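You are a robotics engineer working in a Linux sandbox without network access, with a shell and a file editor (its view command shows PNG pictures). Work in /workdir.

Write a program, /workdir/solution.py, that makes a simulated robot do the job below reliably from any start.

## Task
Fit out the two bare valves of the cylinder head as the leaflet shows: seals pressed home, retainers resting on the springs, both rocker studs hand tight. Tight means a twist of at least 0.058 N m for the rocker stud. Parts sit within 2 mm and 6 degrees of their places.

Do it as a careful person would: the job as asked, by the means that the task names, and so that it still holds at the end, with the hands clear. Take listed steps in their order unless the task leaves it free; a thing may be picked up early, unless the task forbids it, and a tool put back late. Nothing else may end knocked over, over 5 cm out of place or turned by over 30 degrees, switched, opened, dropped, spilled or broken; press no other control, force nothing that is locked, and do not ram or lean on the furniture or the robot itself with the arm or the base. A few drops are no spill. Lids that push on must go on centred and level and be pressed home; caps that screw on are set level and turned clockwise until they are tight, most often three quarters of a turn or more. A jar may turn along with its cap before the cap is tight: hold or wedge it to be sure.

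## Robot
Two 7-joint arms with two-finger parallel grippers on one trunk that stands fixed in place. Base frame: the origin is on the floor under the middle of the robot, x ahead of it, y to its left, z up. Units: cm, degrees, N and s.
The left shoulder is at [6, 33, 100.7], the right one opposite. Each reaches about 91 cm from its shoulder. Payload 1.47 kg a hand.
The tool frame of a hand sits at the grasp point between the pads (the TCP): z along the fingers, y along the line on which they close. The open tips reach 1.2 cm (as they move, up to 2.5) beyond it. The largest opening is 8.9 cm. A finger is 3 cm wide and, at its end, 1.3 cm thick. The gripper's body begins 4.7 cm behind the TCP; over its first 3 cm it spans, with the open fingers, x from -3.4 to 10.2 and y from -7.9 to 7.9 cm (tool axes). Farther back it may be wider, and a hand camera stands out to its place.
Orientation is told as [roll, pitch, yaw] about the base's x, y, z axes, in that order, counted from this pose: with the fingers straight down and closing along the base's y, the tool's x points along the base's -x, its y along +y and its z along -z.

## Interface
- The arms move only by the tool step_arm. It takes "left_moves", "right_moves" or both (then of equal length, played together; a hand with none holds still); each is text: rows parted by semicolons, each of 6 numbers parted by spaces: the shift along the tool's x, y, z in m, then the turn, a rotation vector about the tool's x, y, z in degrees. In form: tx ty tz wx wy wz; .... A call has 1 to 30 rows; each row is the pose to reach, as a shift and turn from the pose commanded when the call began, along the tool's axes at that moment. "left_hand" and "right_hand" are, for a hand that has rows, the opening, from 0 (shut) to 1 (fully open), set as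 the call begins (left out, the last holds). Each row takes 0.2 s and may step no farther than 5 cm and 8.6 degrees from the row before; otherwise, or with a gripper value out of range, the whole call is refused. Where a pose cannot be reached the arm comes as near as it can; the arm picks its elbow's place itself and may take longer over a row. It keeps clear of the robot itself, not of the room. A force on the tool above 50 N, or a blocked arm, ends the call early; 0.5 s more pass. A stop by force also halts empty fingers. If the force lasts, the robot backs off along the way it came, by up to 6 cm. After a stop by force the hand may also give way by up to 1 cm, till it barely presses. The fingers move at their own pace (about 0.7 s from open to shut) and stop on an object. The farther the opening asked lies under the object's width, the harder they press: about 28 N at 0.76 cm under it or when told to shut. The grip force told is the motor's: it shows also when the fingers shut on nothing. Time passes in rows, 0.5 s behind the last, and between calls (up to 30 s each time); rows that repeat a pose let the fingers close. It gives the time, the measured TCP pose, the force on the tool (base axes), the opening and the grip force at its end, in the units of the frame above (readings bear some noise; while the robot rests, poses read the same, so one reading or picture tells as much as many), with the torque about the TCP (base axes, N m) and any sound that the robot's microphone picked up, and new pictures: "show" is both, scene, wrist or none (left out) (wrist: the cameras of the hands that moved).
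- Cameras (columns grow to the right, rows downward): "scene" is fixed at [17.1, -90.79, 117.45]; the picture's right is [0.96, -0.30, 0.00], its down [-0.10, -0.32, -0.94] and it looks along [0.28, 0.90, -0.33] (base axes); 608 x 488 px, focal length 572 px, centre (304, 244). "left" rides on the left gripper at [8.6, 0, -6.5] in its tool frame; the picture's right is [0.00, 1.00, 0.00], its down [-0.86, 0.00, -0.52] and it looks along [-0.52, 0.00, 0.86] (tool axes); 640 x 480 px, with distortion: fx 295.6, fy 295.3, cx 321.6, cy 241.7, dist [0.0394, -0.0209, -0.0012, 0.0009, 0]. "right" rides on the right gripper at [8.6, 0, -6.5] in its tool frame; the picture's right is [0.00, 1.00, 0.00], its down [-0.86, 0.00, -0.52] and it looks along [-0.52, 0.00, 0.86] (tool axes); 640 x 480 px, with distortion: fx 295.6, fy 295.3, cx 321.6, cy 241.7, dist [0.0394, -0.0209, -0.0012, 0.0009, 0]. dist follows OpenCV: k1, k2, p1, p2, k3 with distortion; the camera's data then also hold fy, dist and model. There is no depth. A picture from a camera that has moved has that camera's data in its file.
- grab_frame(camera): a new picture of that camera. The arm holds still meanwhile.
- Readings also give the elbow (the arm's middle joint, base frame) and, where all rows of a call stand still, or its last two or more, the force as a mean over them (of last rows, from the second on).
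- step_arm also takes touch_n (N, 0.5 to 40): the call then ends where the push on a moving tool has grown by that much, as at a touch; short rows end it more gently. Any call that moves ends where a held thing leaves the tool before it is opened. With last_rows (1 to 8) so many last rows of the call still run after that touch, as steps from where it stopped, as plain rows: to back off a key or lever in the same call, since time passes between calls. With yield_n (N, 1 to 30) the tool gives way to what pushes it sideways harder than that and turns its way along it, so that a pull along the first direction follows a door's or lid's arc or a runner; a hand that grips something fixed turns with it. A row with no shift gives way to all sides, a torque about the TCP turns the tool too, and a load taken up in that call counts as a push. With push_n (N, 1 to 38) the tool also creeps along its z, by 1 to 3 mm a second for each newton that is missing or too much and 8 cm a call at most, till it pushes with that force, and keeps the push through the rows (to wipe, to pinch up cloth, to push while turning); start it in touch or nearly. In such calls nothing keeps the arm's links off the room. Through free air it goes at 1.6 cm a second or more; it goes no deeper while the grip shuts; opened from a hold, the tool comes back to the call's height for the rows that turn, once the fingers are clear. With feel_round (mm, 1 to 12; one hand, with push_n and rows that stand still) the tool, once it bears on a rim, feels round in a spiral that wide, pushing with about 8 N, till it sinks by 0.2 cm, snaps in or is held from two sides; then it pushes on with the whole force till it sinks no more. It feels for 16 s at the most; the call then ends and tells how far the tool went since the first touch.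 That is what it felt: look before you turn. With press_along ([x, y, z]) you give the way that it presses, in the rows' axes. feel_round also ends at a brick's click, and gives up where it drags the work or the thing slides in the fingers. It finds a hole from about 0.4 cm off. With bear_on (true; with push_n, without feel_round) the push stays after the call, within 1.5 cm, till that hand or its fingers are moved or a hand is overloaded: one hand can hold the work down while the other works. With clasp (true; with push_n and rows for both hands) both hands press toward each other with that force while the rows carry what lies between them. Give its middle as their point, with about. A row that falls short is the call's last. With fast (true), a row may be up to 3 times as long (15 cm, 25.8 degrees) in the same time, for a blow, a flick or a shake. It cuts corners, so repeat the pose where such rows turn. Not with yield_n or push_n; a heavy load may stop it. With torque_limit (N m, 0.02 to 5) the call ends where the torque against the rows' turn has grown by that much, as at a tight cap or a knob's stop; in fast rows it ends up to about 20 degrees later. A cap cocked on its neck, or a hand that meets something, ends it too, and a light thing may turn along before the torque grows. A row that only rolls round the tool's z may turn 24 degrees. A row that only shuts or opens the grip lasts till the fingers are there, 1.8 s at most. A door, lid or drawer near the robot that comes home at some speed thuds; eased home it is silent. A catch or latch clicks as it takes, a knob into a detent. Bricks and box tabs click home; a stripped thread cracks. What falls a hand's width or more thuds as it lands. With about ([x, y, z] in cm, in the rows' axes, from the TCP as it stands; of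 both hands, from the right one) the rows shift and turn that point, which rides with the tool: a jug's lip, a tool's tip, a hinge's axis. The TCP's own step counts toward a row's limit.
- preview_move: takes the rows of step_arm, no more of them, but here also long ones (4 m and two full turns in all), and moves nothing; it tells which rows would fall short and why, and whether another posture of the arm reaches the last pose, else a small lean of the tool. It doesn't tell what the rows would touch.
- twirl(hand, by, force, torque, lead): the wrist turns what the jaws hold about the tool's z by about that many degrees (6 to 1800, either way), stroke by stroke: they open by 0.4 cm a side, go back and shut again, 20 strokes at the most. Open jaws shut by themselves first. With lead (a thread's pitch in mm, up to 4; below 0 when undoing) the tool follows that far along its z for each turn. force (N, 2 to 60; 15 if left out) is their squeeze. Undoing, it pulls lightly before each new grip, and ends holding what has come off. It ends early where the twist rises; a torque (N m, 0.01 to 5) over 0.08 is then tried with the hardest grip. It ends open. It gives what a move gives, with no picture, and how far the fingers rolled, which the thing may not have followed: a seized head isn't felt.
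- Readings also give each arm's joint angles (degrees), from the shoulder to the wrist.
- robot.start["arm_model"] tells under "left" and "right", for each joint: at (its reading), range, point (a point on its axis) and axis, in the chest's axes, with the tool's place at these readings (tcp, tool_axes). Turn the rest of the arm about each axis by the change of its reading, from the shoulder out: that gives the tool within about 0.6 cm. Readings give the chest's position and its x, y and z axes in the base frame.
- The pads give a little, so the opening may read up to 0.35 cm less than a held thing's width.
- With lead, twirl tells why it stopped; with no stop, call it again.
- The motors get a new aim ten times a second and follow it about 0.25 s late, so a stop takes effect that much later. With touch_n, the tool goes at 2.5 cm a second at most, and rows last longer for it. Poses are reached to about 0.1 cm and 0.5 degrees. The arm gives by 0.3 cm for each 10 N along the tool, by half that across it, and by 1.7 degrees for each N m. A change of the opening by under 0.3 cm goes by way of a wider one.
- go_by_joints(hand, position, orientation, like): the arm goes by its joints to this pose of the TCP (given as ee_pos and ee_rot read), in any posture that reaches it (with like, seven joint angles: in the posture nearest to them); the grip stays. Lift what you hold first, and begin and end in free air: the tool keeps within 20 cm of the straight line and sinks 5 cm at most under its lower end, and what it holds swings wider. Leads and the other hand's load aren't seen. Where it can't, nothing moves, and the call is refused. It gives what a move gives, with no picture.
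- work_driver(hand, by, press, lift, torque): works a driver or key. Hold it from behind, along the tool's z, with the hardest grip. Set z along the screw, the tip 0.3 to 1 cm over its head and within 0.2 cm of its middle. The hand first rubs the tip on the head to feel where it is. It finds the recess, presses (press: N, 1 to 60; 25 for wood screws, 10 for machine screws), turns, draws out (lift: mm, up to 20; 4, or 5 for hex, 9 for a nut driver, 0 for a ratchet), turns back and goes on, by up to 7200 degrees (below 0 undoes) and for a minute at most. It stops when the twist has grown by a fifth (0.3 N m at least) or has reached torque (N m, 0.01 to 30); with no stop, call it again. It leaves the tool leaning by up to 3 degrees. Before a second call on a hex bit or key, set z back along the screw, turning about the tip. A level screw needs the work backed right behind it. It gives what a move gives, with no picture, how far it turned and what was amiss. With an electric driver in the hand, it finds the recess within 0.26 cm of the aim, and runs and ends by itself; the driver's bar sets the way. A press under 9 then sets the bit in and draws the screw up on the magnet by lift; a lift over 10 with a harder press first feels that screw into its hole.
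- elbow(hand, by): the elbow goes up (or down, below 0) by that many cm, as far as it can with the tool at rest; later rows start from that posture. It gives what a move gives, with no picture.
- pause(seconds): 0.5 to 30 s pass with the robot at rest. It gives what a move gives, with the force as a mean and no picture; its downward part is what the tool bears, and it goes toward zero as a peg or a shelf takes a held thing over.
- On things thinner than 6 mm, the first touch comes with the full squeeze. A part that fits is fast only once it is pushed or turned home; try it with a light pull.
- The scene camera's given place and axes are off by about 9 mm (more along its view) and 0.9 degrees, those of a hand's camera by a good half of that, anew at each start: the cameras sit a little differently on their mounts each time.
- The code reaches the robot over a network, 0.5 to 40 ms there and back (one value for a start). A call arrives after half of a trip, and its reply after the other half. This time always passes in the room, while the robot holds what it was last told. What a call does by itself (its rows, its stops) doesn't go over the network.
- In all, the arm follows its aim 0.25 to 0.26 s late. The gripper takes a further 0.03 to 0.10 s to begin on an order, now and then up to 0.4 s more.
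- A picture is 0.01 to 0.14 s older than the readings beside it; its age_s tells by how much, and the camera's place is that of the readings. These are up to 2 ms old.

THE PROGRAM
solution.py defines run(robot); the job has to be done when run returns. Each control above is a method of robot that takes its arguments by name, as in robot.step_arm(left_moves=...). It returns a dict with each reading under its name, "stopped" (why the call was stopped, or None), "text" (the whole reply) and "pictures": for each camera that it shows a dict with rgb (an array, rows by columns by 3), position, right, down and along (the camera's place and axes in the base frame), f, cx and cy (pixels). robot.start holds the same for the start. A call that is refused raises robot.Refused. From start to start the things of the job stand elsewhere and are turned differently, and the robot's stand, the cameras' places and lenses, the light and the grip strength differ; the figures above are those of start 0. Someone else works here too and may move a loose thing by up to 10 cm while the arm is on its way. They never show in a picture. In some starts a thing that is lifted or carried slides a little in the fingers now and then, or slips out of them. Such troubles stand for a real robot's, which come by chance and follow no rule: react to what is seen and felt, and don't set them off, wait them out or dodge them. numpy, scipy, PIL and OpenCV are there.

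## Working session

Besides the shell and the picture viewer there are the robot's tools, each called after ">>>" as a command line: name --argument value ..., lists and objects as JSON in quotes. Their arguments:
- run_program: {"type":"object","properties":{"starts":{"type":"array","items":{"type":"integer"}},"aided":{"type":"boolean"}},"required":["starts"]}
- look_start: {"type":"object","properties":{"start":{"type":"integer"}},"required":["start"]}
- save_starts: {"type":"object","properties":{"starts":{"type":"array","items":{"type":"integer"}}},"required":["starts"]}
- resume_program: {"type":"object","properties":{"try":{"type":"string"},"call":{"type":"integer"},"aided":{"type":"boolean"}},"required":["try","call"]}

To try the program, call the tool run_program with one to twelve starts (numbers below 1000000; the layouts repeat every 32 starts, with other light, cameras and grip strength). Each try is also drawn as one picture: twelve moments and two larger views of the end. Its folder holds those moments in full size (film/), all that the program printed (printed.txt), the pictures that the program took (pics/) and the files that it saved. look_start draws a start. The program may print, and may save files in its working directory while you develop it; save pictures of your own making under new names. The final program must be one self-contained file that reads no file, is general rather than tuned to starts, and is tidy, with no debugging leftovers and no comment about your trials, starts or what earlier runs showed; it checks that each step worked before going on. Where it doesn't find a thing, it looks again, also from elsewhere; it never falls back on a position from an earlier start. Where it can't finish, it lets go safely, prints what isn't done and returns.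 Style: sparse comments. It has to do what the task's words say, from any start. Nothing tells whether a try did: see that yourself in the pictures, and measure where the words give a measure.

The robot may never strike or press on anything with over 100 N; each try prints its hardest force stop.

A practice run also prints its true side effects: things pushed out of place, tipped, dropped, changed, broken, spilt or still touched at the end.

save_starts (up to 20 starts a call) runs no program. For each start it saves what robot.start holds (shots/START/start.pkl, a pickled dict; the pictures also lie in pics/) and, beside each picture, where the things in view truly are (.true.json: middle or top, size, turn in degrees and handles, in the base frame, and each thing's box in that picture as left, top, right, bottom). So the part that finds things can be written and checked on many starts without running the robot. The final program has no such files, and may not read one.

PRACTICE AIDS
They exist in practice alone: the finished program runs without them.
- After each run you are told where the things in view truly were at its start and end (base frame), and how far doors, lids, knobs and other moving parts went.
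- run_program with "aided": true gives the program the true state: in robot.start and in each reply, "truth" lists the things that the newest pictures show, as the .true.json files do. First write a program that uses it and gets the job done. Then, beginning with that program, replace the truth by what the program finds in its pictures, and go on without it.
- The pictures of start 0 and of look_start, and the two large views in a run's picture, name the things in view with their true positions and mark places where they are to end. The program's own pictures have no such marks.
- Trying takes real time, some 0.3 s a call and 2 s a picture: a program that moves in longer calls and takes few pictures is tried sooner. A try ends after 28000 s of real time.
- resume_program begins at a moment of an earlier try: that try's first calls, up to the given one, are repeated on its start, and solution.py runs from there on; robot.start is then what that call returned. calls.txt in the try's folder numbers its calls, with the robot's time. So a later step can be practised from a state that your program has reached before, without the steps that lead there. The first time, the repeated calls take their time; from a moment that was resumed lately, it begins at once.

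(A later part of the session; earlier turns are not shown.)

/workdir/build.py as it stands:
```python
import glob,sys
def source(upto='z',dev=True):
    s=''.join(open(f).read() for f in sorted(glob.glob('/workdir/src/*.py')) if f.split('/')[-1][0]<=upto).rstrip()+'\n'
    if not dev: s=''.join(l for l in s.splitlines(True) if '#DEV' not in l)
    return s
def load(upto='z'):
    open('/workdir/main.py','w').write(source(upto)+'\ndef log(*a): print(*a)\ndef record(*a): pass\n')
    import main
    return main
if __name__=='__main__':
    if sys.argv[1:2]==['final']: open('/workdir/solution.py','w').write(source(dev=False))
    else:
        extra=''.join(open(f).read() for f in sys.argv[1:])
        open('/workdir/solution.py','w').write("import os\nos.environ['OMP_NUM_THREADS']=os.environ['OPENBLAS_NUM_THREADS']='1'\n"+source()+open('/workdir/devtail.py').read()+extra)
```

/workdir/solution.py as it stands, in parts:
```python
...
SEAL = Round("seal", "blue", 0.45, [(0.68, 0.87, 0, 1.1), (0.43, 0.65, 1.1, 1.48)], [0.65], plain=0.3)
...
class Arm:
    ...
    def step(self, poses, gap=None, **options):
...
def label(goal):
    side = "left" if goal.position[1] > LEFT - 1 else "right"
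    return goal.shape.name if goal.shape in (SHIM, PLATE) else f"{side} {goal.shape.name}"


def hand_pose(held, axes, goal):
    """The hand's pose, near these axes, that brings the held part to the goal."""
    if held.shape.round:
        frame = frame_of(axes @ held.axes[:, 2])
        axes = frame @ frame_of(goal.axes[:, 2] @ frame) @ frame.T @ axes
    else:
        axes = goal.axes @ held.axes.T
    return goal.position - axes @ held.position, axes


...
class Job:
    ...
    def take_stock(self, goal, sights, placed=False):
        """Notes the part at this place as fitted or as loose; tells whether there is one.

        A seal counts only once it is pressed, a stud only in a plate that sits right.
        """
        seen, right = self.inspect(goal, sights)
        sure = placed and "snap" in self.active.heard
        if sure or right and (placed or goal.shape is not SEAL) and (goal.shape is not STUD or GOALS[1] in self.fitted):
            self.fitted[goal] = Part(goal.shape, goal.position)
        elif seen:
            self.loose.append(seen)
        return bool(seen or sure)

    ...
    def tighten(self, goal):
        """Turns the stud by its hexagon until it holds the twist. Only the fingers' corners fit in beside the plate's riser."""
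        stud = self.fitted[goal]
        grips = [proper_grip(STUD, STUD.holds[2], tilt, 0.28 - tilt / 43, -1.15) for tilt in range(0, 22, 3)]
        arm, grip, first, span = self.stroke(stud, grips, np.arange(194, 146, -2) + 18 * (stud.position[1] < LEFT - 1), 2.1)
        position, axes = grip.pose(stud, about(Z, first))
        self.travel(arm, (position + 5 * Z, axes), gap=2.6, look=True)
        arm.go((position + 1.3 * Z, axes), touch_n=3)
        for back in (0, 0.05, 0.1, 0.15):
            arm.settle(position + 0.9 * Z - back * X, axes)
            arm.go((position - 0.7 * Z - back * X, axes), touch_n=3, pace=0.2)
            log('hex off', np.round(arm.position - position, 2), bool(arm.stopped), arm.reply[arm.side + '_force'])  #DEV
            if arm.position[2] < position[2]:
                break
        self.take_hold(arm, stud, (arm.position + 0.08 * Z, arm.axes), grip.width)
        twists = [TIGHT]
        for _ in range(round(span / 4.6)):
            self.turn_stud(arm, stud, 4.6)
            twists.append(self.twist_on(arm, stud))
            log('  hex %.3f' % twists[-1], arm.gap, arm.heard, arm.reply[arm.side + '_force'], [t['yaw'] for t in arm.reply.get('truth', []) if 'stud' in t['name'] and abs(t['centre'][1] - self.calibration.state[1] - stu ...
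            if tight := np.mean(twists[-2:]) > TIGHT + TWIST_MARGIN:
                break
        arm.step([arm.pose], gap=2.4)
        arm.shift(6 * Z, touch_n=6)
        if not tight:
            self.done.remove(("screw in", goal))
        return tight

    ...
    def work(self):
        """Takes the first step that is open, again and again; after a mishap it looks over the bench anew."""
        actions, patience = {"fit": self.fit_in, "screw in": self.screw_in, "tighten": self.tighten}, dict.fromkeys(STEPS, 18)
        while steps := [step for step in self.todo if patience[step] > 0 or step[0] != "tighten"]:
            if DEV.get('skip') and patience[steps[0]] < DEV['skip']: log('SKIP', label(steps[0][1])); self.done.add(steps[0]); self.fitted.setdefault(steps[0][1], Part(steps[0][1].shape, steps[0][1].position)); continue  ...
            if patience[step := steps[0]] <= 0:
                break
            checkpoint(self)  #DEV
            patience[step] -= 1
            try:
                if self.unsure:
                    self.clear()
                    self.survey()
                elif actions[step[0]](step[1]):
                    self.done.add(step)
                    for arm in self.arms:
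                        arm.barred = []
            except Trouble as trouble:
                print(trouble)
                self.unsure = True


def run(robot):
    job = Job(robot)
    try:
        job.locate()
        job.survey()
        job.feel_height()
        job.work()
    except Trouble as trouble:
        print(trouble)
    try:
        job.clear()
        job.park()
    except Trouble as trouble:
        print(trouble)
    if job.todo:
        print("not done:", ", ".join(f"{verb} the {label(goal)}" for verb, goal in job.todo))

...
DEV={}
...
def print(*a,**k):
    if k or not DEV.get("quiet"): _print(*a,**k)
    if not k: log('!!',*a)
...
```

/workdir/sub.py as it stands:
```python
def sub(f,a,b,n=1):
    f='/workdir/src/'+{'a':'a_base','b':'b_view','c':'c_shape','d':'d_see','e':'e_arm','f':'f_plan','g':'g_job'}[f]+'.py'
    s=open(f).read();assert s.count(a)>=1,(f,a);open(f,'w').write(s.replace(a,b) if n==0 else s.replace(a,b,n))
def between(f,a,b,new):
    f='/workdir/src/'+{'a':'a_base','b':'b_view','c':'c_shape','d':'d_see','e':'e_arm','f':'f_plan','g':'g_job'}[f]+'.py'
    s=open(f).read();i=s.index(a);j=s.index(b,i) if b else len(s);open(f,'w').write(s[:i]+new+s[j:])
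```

```bash
cd /workdir; sed -n 145,310p src/d_see.py; sed -n 110,157p src/c_shape.py; sed -n 198,220p src/c_shape.py
```

```text
def ground(x, y):
    """The height of the table, the rack or the deck."""
    return np.select([(np.abs(x - RACK_X) < 2.8) & (beyond(y, -27.6, 29) < 0), (x > -4.6) & (np.abs(y) < 24)],
                     [RACK_TOP, 0], TABLE)


def resting(shape, x, y, lean=0, heading=0):
    """A part on the ground there, leaning so much toward the heading."""
    lean += 6 * (shape is STUD and lean == 90)
    part = Part.around(shape, np.array([x, y, 0.0]), about(Z, heading) @ about(Y, lean))
    part.position[2] += ground(x, y) - part.place(np.r_[shape.rims[0], shape.faces])[:, 2].min()
    return part


def settled(part):
    """Sets a disc that seems to lie flat on the ground exactly so."""
    flat = resting(part.shape, *part.middle[:2], 180 * (part.lean > 90))
    if part.shape.height < 1 and not 7 < part.lean < 173 and abs(flat.middle[2] - part.middle[2]) < 0.25:
        part.position, part.axes = flat.position, flat.axes
    return part


def guesses(shape, x, y):
    """Ways in which a part may rest there, each with its play: the plain ones, and those that need a prop."""
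    def ways(leans, step, play, lift=0):
        parts = [resting(shape, x, y, lean, heading) for lean in leans for heading in range(0, 360, step)]
        return [(Part(shape, part.position + lift * Z, part.axes), play) for part in parts]

    if shape is PLATE:
        return ways([0], 30, (0.8, 0.8, 0.2, 2, 2, 14), 1.2 * (ground(x, y) == RACK_TOP)), []
    if shape.height < 1:
        flat, propped = (0.35, 0.35, 0.07, 1, 1, 0), (0.35, 0.35, 0.25, 10, 10, 0)
        if np.hypot(x - RACK_X, y - PEGS[nearest(y, PEGS)]) < 2:
            return ways([0], 360, propped[:3] + flat[3:], 0.85) + ways([0], 360, flat), ways([20], 60, propped)
        sides = 1 if shape is SHIM else 2
        return ways([0, 180][:sides], 360, flat), ways([20, 160][:sides], 60, propped)
    standing = ways([0, 180] if shape is SEAL else [0], 360, (0.4, 0.4, 0.05, 1, 1, 0))
    if shape is SEAL:
        return standing + ways([90], 45, (0.3, 0.3, 0.05, 1, 1, 22)), ways([60], 45, (0.3, 0.3, 0.15, 15, 15, 22))
    lying = ways([90], 30, (0.7, 0.7, 0.05, 1, 1, 14))
    return standing + lying[:6 if shape is SPRING else 12], []


def tumbles(part):
    """Ways in which a part that looks much like this one may lean on something, either side up."""
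    shape, lifts = part.shape, np.arange(-1.5, 3, 0.15)
    flips = [np.eye(3), about(X, 180)][:1 + (shape in (PLATE, SEAT, RETAINER))]
    for flip, lean, heading in product(flips, (22, 42), range(0, 360, 60)):
        guess = Part.around(shape, part.middle, about(about(Z, heading) @ Y, lean) @ part.axes @ flip)
        free = room_distance(guess.place(shape.faces) + lifts[:, None, None] * Z).min(1) > -0.15
        if free.any():
            yield Part(shape, guess.position + lifts[free.argmax()] * Z, guess.axes), (0.5, 0.5, 0.3, 11, 11, 11)


def best_pose(shape, x, y, sights, others):
    """The part of this shape that the sights show best near the place."""
    spots = np.r_[ring(1, 0.8, 6)[0], ring(0.7, 1.7, 6)[0]] + [x, y, ground(x, y)]
    sights = [sight for sight in sights if sight.shows(spots).mean() > 0.3]
    sights = sorted(sights, key=lambda sight: norm(sight.view.eye - [x, y, TABLE]))[:5]

    def rated(part, doubt):
        # An upright seat also shows nearly all the edges of an overturned one.
        part.score -= doubt + 0.18 * (shape is SEAT and part.lean > 90)
        # Steel hardly differs from the rack in colour, and even less from the deck.
        if shape is STUD:
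            part.score = max(part.score, (2 if ground(x, y) == 0 else 1.7) * (part.edge_score - doubt))
        return part

    def best(ways):
        tries = [(rated(fit(guess, sights[:3], play, others, stages=1), 0), play) for guess, play in ways]
        return [fit(part, sights, np.multiply(play, 0.6), others) for part, play in sorted(tries, key=lambda tried: -tried[0].score)[:3]]

    plain, propped = guesses(shape, x, y)
    fits = [rated(part, doubt) for ways, doubt in ((plain, 0), (propped, 0.03)) for part in best(ways)]
    first = likeliest(fits)
    if first.score > 0.55 * shape.sure and (first.edge_score < 0.56 if shape is PLATE else first.score < 1.3 * shape.sure):
        fits += [rated(part, 0.1) for part in best(tumbles(first))]
    for part in fits:
        part.score -= 2 * max(0, part.sunk(others) - 0.2)
    return settled(likeliest(fits))


class Search:
    """Looks for parts in several sights at once, either on the table and the rack or on the head's deck."""

    def __init__(self, sights, deck=False):
        self.sights, self.deck = sights, deck
        spans = ((-5, 9), (-4, 15)) if deck else ((-27, 3), (-44, 47))
        self.x, self.y = np.meshgrid(*[np.arange(*span, 0.25) for span in spans], indexing="ij")
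        floor = ground(self.x, self.y)
        roomy = (floor == RACK_TOP) | (room_distance(np.dstack([self.x, self.y, floor + 0.6])) > 0.3)
        self.zone = roomy & ((floor == 0) == deck)
        self.layers = [self.layer(height) for height in (0.9, 1.6)]

    def layer(self, height):
        """Maps of the colours and of the edges at a height over the ground, as a mean of the sights."""
        points = np.dstack([self.x, self.y, ground(self.x, self.y) + height])
        coarse = points[::4, ::4] + [0.4, 0.4, 0]
        maps, total = {}, 0.1
        for sight in self.sights:
            shown = sight.shows(coarse.reshape(-1, 3)).reshape(coarse.shape[:2]).repeat(4, 0).repeat(4, 1)
            share, pixels = shown * self.zone * (20 / norm(points - sight.view.eye)) ** 2, sight.view.project(points)
            heading = unit(sight.view.project(points + 0.1 * X) - pixels) @ [1, 1j]
            seen = {name: sample(levels[0], pixels) / 255 for name, levels in sight.colours.items()}
            seen["edges"] = sample(sight.edges[1], pixels) @ [1, -1j] * heading ** 2
            maps = {name: maps.get(name, 0) + share * values for name, values in seen.items()}
            total = total + share
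        return {name: values / total * (total > 0.15) for name, values in maps.items()}

    def colour_votes(self, shape):
        """High where more of the part's colour lies than round the place, or a disc's rim."""
        votes, size = 0, 4 * min(shape.radius, 3)
        offsets = np.arange(-9, 10)[:, None] + 1j * np.arange(-9, 10) + 1e-6
        rim = np.exp(-(np.abs(offsets) - size) ** 2) * (np.abs(offsets) / offsets) ** 2
        for maps in self.layers:
            colour = maps[shape.colour]
            level = cv2.GaussianBlur(colour, (0, 0), 0.55 * size) - 0.9 * cv2.GaussianBlur(colour, (0, 0), 1.5 * size)
            if shape.height < 1:
                level += 2 * (cv2.filter2D(maps["edges"].real, -1, rim.real)
                              - cv2.filter2D(maps["edges"].imag, -1, rim.imag)) / np.abs(rim).sum()
            votes = np.maximum(votes, level)
        return votes

    def outline_votes(self, shape, taken):
        """High where the edges of a lying part show; a slow search for one that has the deck's colour."""
        votes = np.zeros(self.x.shape)
        sights = sorted(self.sights, key=lambda sight: norm(sight.view.eye - [5, 5, 20]))[:4]
        for i, j, heading in product(range(0, votes.shape[0], 14), range(0, votes.shape[1], 13), range(0, 360, 18)):
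            xs, ys, block = (grid[i:i + 14, j:j + 13] for grid in (self.x, self.y, votes))
            part = Part.around(shape, np.array([xs.mean(), ys.mean(), 0.8]), about(Z, heading) @ about(Y, 95))
            changes = np.c_[xs.ravel() - xs.mean(), ys.ravel() - ys.mean(), np.zeros((xs.size, 4))]
            models = [(sight, model) for sight in sights if (model := sight.model(part, taken))]
            free = room_distance(part.place(shape.faces[::3]) + changes[:, None, :3]).min(1) > -0.4
            support = free * sum(sight.rate(shape, model, changes, 1)[0] for sight, model in models)
            block[:] = np.maximum(block, support.reshape(xs.shape) / (200 + sum(model[4] for _, model in models)))
        return votes

    def peaks(self, shape, taken, count):
        """The likeliest places for a part of the shape."""
        votes = self.zone * (self.outline_votes(shape, taken) if self.deck and shape is STUD else self.colour_votes(shape))
        for part in taken:
            points = np.dstack([self.x, self.y, np.full_like(self.x, part.middle[2])])
            votes[(part.distance(points) < 0.5 * shape.radius) | (norm(points - part.middle) < 1.2)] = 0
        for _ in range(count):
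            k = np.unravel_index(votes.argmax(), votes.shape)
            if votes[k] < 0.05:
                return
            yield self.x[k], self.y[k]
            votes[np.hypot(self.x - self.x[k], self.y - self.y[k]) < 1 + shape.radius] = 0

    def find(self, shape, count, taken):
        """Parts of the shape, apart from those taken, the likeliest first; it stops at so many clear ones."""
        found = []
        for x, y in self.peaks(shape, taken, count + (6 if shape is not STUD else 3 if self.deck else 13)):
            if sum(part.score > 1.3 * shape.sure for part in found) >= count:
                break
            if all(norm(part.middle[:2] - [x, y]) > shape.radius + 1 for part in found if part.score > shape.sure):
                found.append(best_pose(shape, x, y, self.sights, taken))
        found = sorted((part for part in found if part.score > shape.sure), key=lambda part: -part.score)
        return [part for k, part in enumerate(found)
                if all(norm(part.middle - other.middle) > 1.5 * shape.radius for other in found[:k])]


                    a = np.arctan2(eye[1], eye[0]) + side * np.arccos(outer / norm(eye[:2]))
                    pieces.append(line(*[(outer * np.cos(a), outer * np.sin(a), z) for z in (low, high)], 0.2))
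        return joined(pieces)


class Plate:
    """The guide plate; its origin lies under the middle of its two holes, its prongs point along x.

    It is held by the ends of its riser, so that the fingertips stay off what it is set on.
    """

    name, colour, round, sure = "guide plate", "black", False, 0.6
    height, radius, holds, drop = 1.2, 3.7, [(1.05, 6.52, 0.6, 1.2)], 0.0
    middle, anchor = np.array([0.4, 0, 0.3]), np.array([1.5, 0, 0])
    PRONGS = (-3.04, -1.7, 1.7, 3.04)

    def __init__(self):
        pieces = [line((-1.1, -2.9, 0.3), (-1.1, 2.9, 0.3)), line((1.1, -3.26, 1.19), (1.1, 3.26, 1.19))]
        hole, corners = ring(0.61, 0.3, 20), ring(0.57, 0.3, 12)
        for side in (-1, 1):
            corner = (corners[0][:, 0] < 0) & (corners[0][:, 1] * side > 0)
            pieces += [(hole[0] + Y * 2.37 * side, hole[1]), line((-0.5, 3.46 * side, 0.3), (0.5, 3.46 * side, 0.3), 0.15),
                       (corners[0][corner] + [-0.53, 2.89 * side, 0], corners[1][corner])]
        for y, z in product(self.PRONGS, (0.96, 1.19)):
            pieces += [line((1.45, y + side, z), (3.28, y + side, z)) for side in (-0.22, 0.22)]
            pieces.append(line((3.28, y - 0.22, z), (3.28, y + 0.22, z), 0.15))
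        pieces += [line((1.33, a + 0.22, 1.19), (1.33, b - 0.22, 1.19)) for a, b in zip(self.PRONGS, self.PRONGS[1:])]
        self.rims = joined(pieces)
        self.under = self.rims[0] - 0.3 * Z * (self.rims[0][:, 2:] < 0.5), self.rims[1]
        self.faces = np.concatenate([line((x, -1.5, 0.3), (x, 1.5, 0.3), 0.5)[0] for x in (-0.8, 0, 0.8)]
                                    + [line((-0.85, y, 0.3), (1, y, 0.3), 0.5)[0] for y in (-3.2, 3.2)]
                                    + [line((1.5, y, 1.19), (3.2, y, 1.19), 0.4)[0] for y in self.PRONGS])
        self.faces = np.r_[self.faces, self.faces - np.where(self.faces[:, 2:] < 0.5, 0.3, 0.23) * Z]
        self.around = np.concatenate([line((-1.5, -3, 0.3), (-1.5, 3, 0.3), 0.5)[0]]
                                     + [line((-1, y, 0.3), (1, y, 0.3), 0.5)[0] for y in (-3.9, 3.9)]
                                     + [line((2, y, 1.2), (3, y, 1.2), 0.5)[0] for y in (-2.37, -0.8, 0, 0.8, 2.37)])
        self.plain = np.zeros(len(self.faces), bool)

    def distance(self, points, solid=False):
        x, y, z = np.moveaxis(points, -1, 0)
        base = outside(outside(np.abs(x) - 0.53, np.abs(y) - 2.89) - 0.57, beyond(z, 0, 0.3))
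        prongs = outside(beyond(x, 1.33, 3.28), np.abs(np.abs(np.abs(y) - 2.37) - 0.67) - 0.22, beyond(z, 0.96, 1.19))
        riser = outside(beyond(x, 1.1, 1.33), np.abs(y) - 3.26, beyond(z, 0, 1.19))
        return np.min([base if solid else np.maximum(base, 0.61 - np.hypot(x, np.abs(y) - 2.37)), prongs, riser], 0)

    def edges(self, eye):
        return self.rims if eye[2] > 0 else self.under

        """Takes it from the head's frame into that of this pose."""
        return Part(self.shape, (self.position - position) @ axes, axes.T @ self.axes)

    def distance(self, points):
        return self.shape.distance(self.local(points), solid=True)

    def sunk(self, others=()):
        """How deep it reaches into the room or the other parts."""
        return -clearance(self.place(self.shape.faces), others).min()


def clearance(points, parts=()):
    distance = room_distance(points)
    x, y, z = np.moveaxis(points, -1, 0).copy()
    for part in parts:
        middle, span = part.middle, max(part.shape.radius, part.shape.height / 2) + 2.5
        if (near := (np.abs(y - middle[1]) < span) & (np.abs(x - middle[0]) < span) & (z < middle[2] + span)).any():
            distance[near] = np.minimum(distance[near], part.distance(points[near]))
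    return distance
```

```bash
cd /workdir; cat > ed.py <<'E'
from sub import *
sub('g','''        A seal counts only once it is pressed, a stud only in a plate that sits right.
''','''        A seal just let go counts only if it has snapped, a stud only in a plate that sits right.
''')
sub('g','right and (placed or goal.shape is not SEAL) and','right and not (placed and goal.shape is SEAL) and')
sub('g','''        if not tight:
            self.done.remove(("screw in", goal))
''','''        if tight:
            print(f"the {label(goal)} holds a twist of {max(twists):.2f} N m")
        else:
            self.done.remove(("screw in", goal))
''')
sub('g','''                    self.done.add(step)
''','''                    print("done:", wording(step))
                    self.done.add(step)
''')
sub('g','''", ".join(f"{verb} the {label(goal)}" for verb, goal in job.todo))''','''", ".join(map(wording, job.todo)))''')
sub('g','''def hand_pose(held''','''def wording(step):
    return f"{step[0]} the {label(step[1])}"


def hand_pose(held''')
E
python3 ed.py; python3 build.py final; python3 -m pyflakes solution.py 2>&1 | head; python3 - <<'E'
import ast,re,collections
s=open('/workdir/solution.py').read();t=ast.parse(s)
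words=collections.Counter(re.findall(r'[A-Za-z_]\w*',s))
defs=[n.name for n in ast.walk(t) if isinstance(n,(ast.FunctionDef,ast.ClassDef))]+[n.id for n in ast.walk(t) if isinstance(n,ast.Name) and isinstance(n.ctx,ast.Store)]+[n.attr for n in ast.walk(t) if isinstance(n,ast.Attribute) and isinstance(n.ctx,ast.Store)]+[a.arg for n in ast.walk(t) if isinstance(n,ast.arguments) for a in n.args]
print('once:',sorted({d for d in defs if words[d]<2}))
for f in ast.walk(t):
    if isinstance(f,ast.FunctionDef):
        st={n.id for n in ast.walk(f) if isinstance(n,ast.Name) and isinstance(n.ctx,ast.Store)}|{a.arg for a in f.args.args}
        ld={n.id for n in ast.walk(f) if isinstance(n,ast.Name) and isinstance(n.ctx,ast.Load)}
        if st-ld-{'_','self'}: print(f.name,st-ld-{'_','self'})
L=s.split('\n');print(len(L),max(map(len,L)),sum(len(l)>125 for l in L),sum(l.strip().startswith('#') for l in L))
print([l for l in L if re.search(r'log\(|DEV|truth|record|pickle|open\(',l)])
E
grep -n "holes" solution.py | head -20; grep -n "^ *#" solution.py
```

```text
python3.13: No module named pyflakes
once: ['run']
path {'position'}
1841 137 14 25
['            fits = np.abs(np.log(view.spots[:, 2] / view.spot_size(points, hole[3]))) < 0.5', '            pairs, change, after = self.associate(misses, np.abs(np.log(sizes)) < 0.4, slopes, spread)', '        red, green, blue = cv2.split(np.log(cv2.GaussianBlur(view.rgb.astype(np.float32), (0, 0), 0.7) + 12))', '                        ways.append((np.log(span) - grip.tilt / 70 + 0.03 * (arm is self.active),']
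25:# Drilled holes that serve as landmarks: x, y, z, radius.
164:        seen, holes = [], []
169:            holes += [hole[:2]] * fits.sum()
171:            origins = np.array(seen) - np.array(holes) @ turn(Z * yaw)[:2, :2].T
211:        """Sets the view's pose by the holes that it shows, and tells how many they are."""
378:    """The guide plate; its origin lies under the middle of its two holes, its prongs point along x.
611:            tries = mean + random.standard_normal((160, 6)) @ np.linalg.cholesky(spread + 1e-5 * np.eye(6)).T
924:            view.holes = self.calibration.place(view)
1311:    """How far the part is off sideways; for the plate, at the worse of its holes."""
25:# Drilled holes that serve as landmarks: x, y, z, radius.
87:# ---------------------------------------------------------------- cameras
263:# ---------------------------------------------------------------- shapes
281:# Rows of upright cylinders: x, their y, radius, top.
421:# sure: the score at which a part counts as seen; holds: the heights at which it may be gripped, the best
422:# first; drop: how far above its place it may be let go; plain: the height below which it lacks its colour.
481:# ---------------------------------------------------------------- finding parts
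686:        # An upright seat also shows nearly all the edges of an overturned one.
688:        # Steel hardly differs from the rack in colour, and even less from the deck.
788:# ---------------------------------------------------------------- arms
1003:# ---------------------------------------------------------------- planning
1012:# A finger's edges, from its tip up to its heel: half its width, how far out from the pad, how far from the tip.
1016:# The gripper's body, its plug, the camera with its stalk, and the wrist.
1124:# A way is a list of offsets from the hand's pose at the part: one for the open hand, one for it with the part.
1127:# The kind of a target: the part's place, a rest whose pose is known, or one where it falls into a pose of its own.
1271:# ---------------------------------------------------------------- the job
1276:# The parts in their places, in the leaflet's order; the studs as they stand before they are screwed in.
1283:# For each shape: the height at which it first meets something on its way down, how far above its place
1284:# it may stop and still be past every rim for sure, and the score at which it counts as seen there.
1357:    # ------------------------------------------------------------ looking
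1410:                # What the first pictures showed on the deck as well is no fallen part.
1460:            # One picture tells little about distance, so a shift along the line of sight alone is not believed.
1515:    # ------------------------------------------------------------ handling
1715:    # ------------------------------------------------------------ screwing
1802:    # ------------------------------------------------------------ the order of things
```

```bash
cd /workdir; cp -r src bak/src_c13a; grep -n "holes" src/*.py | head -40; grep -n "for k, (position, axes)" -A8 src/e_arm.py
```

```text
src/a_base.py:25:# Drilled holes that serve as landmarks: x, y, z, radius.
src/b_view.py:78:        seen, holes = [], []
src/b_view.py:83:            holes += [hole[:2]] * fits.sum()
src/b_view.py:85:            origins = np.array(seen) - np.array(holes) @ turn(Z * yaw)[:2, :2].T
src/b_view.py:125:        """Sets the view's pose by the holes that it shows, and tells how many they are."""
src/c_shape.py:116:    """The guide plate; its origin lies under the middle of its two holes, its prongs point along x.
src/d_see.py:131:            tries = mean + random.standard_normal((160, 6)) @ np.linalg.cholesky(spread + 1e-5 * np.eye(6)).T
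src/e_arm.py:137:            view.holes = self.calibration.place(view)
src/g_job.py:41:    """How far the part is off sideways; for the plate, at the worse of its holes."""
src/g_job.py:126:        log('survey', [v.holes for v in views], np.round(self.calibration.state[:3], 2), ' '.join('%s%.2f' % (p.shape.name[-4:], p.score) for p in self.loose))  #DEV
68:        for k, (position, axes) in enumerate((start, end)):
69-            if abs(wrist - twists[k]) > 250 and np.trace(axes.T @ self.axes) > 2.9:
70-                twists[k] += np.copysign(360, wrist)
71-        yaws = np.array(twists) + [self.outward(*start), self.outward(*end)]
72-        turned = np.hypot(yaws[1] - yaws[0], angle(start[1][:, 2], end[1][:, 2]))
73-        count = int(np.ceil(max(norm(end[0] - start[0]) / pace, turned / turn_pace, 1)))
74-        while True:
75-            poses = [(start[0] + t * (end[0] - start[0]),
76-                      frame_of(-unit((1 - t) * start[1][:, 2] + t * end[1][:, 2]))
```

```bash
cd /workdir; sed -n 55,150p src/e_arm.py; cat build.py; cat sub.py
```

```text
        roll = np.degrees(np.arctan2(*[np.sum(forearm * axes[..., k], -1) for k in (1, 0)]))
        twist = np.maximum(np.abs(twist), np.abs(twist + wrap(roll - twist)) - 5)
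        out = (stretch > 64.2) | (stretch < 19) | (twist > 155) | (bend < -0.3)
        for spot, barred in self.barred:
            out = out | (norm(position - spot) < 8) & ((axes * barred).sum((-1, -2)) > 2.7)
        inward = -self.sign * unit(way[..., :2])[..., 1]
        return np.where(out, np.inf, ramp(stretch, 61, 64) ** 2 + ramp(-stretch, -30, -19) ** 2 + 2 * ramp(-bend, -0.35, 0.3) ** 2
                        + ramp(inward, 0.82, 0.97) ** 2 + 0.5 * (np.maximum(twist - 70, 0) / 70) ** 3)

    def path(self, start, end, pace=4.5, turn_pace=8.0):
        """Poses from one pose to another; the wrist turns the way that its range allows."""
        twists = [self.twist(*start), self.twist(*end)]
        wrist = self.sign * self.reply[self.side + "_joint angles"][6]
        for k, (position, axes) in enumerate((start, end)):
            if abs(wrist - twists[k]) > 250 and np.trace(axes.T @ self.axes) > 2.9:
                twists[k] += np.copysign(360, wrist)
        yaws = np.array(twists) + [self.outward(*start), self.outward(*end)]
        turned = np.hypot(yaws[1] - yaws[0], angle(start[1][:, 2], end[1][:, 2]))
        count = int(np.ceil(max(norm(end[0] - start[0]) / pace, turned / turn_pace, 1)))
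        while True:
            poses = [(start[0] + t * (end[0] - start[0]),
                      frame_of(-unit((1 - t) * start[1][:, 2] + t * end[1][:, 2]))
                      @ hand_axes((1 - t) * yaws[0] + t * yaws[1], 0)) for t in np.linspace(0, 1, count + 1)]
            if all(np.trace(a[1].T @ b[1]) > 1 + 2 * np.cos(np.radians(turn_pace + 0.2)) for a, b in zip(poses, poses[1:])):
                return poses[1:]
            count += 1

    def rows(self, poses):
        rows, last = [], np.zeros(3)
        for position, axes in poses:
            vector = Rotation.from_matrix(self.axes.T @ axes).as_rotvec(degrees=True)
            last = min((vector + k * unit(vector) for k in (0, -360, 360)), key=lambda option: norm(option - last))
            rows.append(" ".join(f"{v:.5f}" for v in (*(position - self.position) @ self.axes / 100, *last)))
        return ";".join(rows)

    def step(self, poses, gap=None, **options):
        options[self.side + "_moves"] = self.rows(poses)
        if gap is not None:
            options[self.side + "_hand"] = float(np.clip(gap / 8.9, 0, 1))
        try:
            self.note(self.robot.step_arm(**options))
        except self.robot.Refused as refusal:
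            raise Trouble(f"a move was refused: {refusal}") from None
        self.heard += str(self.reply.get("heard", ""))
        if self.held and (self.gap < self.width - 0.6 or "left the tool" in self.stopped):
            name, self.held = self.held.shape.name, None
            raise Lost(f"the {name} slipped from the fingers")

    @property
    def pose(self):
        return self.position, self.axes

    @property
    def load(self):
        """The held part where it is now."""
        return self.held.moved(*self.pose)

    def go(self, *stops, gap=None, look=False, pace=4.5, **options):
        """Moves through the poses, or until a touch that comes twice; with look, returns the picture taken at the last one."""
        stops, touch = list(stops), np.inf
        while stops:
            poses, ends = [], []
            for start, end in zip([self.pose] + stops, stops):
                poses += self.path(start, end, pace)
                ends.append(len(poses))
            count = min(len(poses), 21)
            shown = look and count == len(poses)
            self.step(poses[:count] + poses[-1:] * shown, gap, **options, **{"show": "wrist"} if shown else {})
            position, axes = poses[count - 1]
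            if self.stopped and "touch_n" in options or "left the tool" in self.stopped:
                if norm(self.position - touch) < 0.4 or "limit" in self.stopped:
                    return None
                touch, count = self.position, int(re.search(r"row (\d+)", self.stopped)[1]) - 1
            elif self.stopped or norm(self.position - position) > 1.3 or np.trace(axes.T @ self.axes) < 2.99:
                if "touch_n" in options:
                    return None
                if self.stopped:
                    raise Trouble(f"the {self.side} arm was held up: {self.stopped}")
                raise Short(f"the {self.side} arm fell short")
            stops = [stop for stop, end in zip(stops, ends) if end > count]
        if look:
            view = self.view()
            view.holes = self.calibration.place(view)
            self.position, self.axes = view.tool
            return view

    def shift(self, way, **options):
        return self.go((self.position + way, self.axes), **options)

    def settle(self, position, axes):
        """Goes to the pose until a touch, and again while it is off; tells how far off it remains."""
        for _ in range(3):
            self.go((position, axes), touch_n=3, pace=0.3)
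            if self.stopped or np.abs(self.position - position).max() < 0.11:
                break
        return norm(self.position - position)
import glob,sys
def source(upto='z',dev=True):
    s=''.join(open(f).read() for f in sorted(glob.glob('/workdir/src/*.py')) if f.split('/')[-1][0]<=upto).rstrip()+'\n'
    if not dev: s=''.join(l for l in s.splitlines(True) if '#DEV' not in l)
    return s
def load(upto='z'):
    open('/workdir/main.py','w').write(source(upto)+'\ndef log(*a): print(*a)\ndef record(*a): pass\n')
    import main
    return main
if __name__=='__main__':
    if sys.argv[1:2]==['final']: open('/workdir/solution.py','w').write(source(dev=False))
    else:
        extra=''.join(open(f).read() for f in sys.argv[1:])
        open('/workdir/solution.py','w').write("import os\nos.environ['OMP_NUM_THREADS']=os.environ['OPENBLAS_NUM_THREADS']='1'\n"+source()+open('/workdir/devtail.py').read()+extra)
def sub(f,a,b,n=1):
    f='/workdir/src/'+{'a':'a_base','b':'b_view','c':'c_shape','d':'d_see','e':'e_arm','f':'f_plan','g':'g_job'}[f]+'.py'
    s=open(f).read();assert s.count(a)>=1,(f,a);open(f,'w').write(s.replace(a,b) if n==0 else s.replace(a,b,n))
def between(f,a,b,new):
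    f='/workdir/src/'+{'a':'a_base','b':'b_view','c':'c_shape','d':'d_see','e':'e_arm','f':'f_plan','g':'g_job'}[f]+'.py'
    s=open(f).read();i=s.index(a);j=s.index(b,i) if b else len(s);open(f,'w').write(s[:i]+new+s[j:])
```

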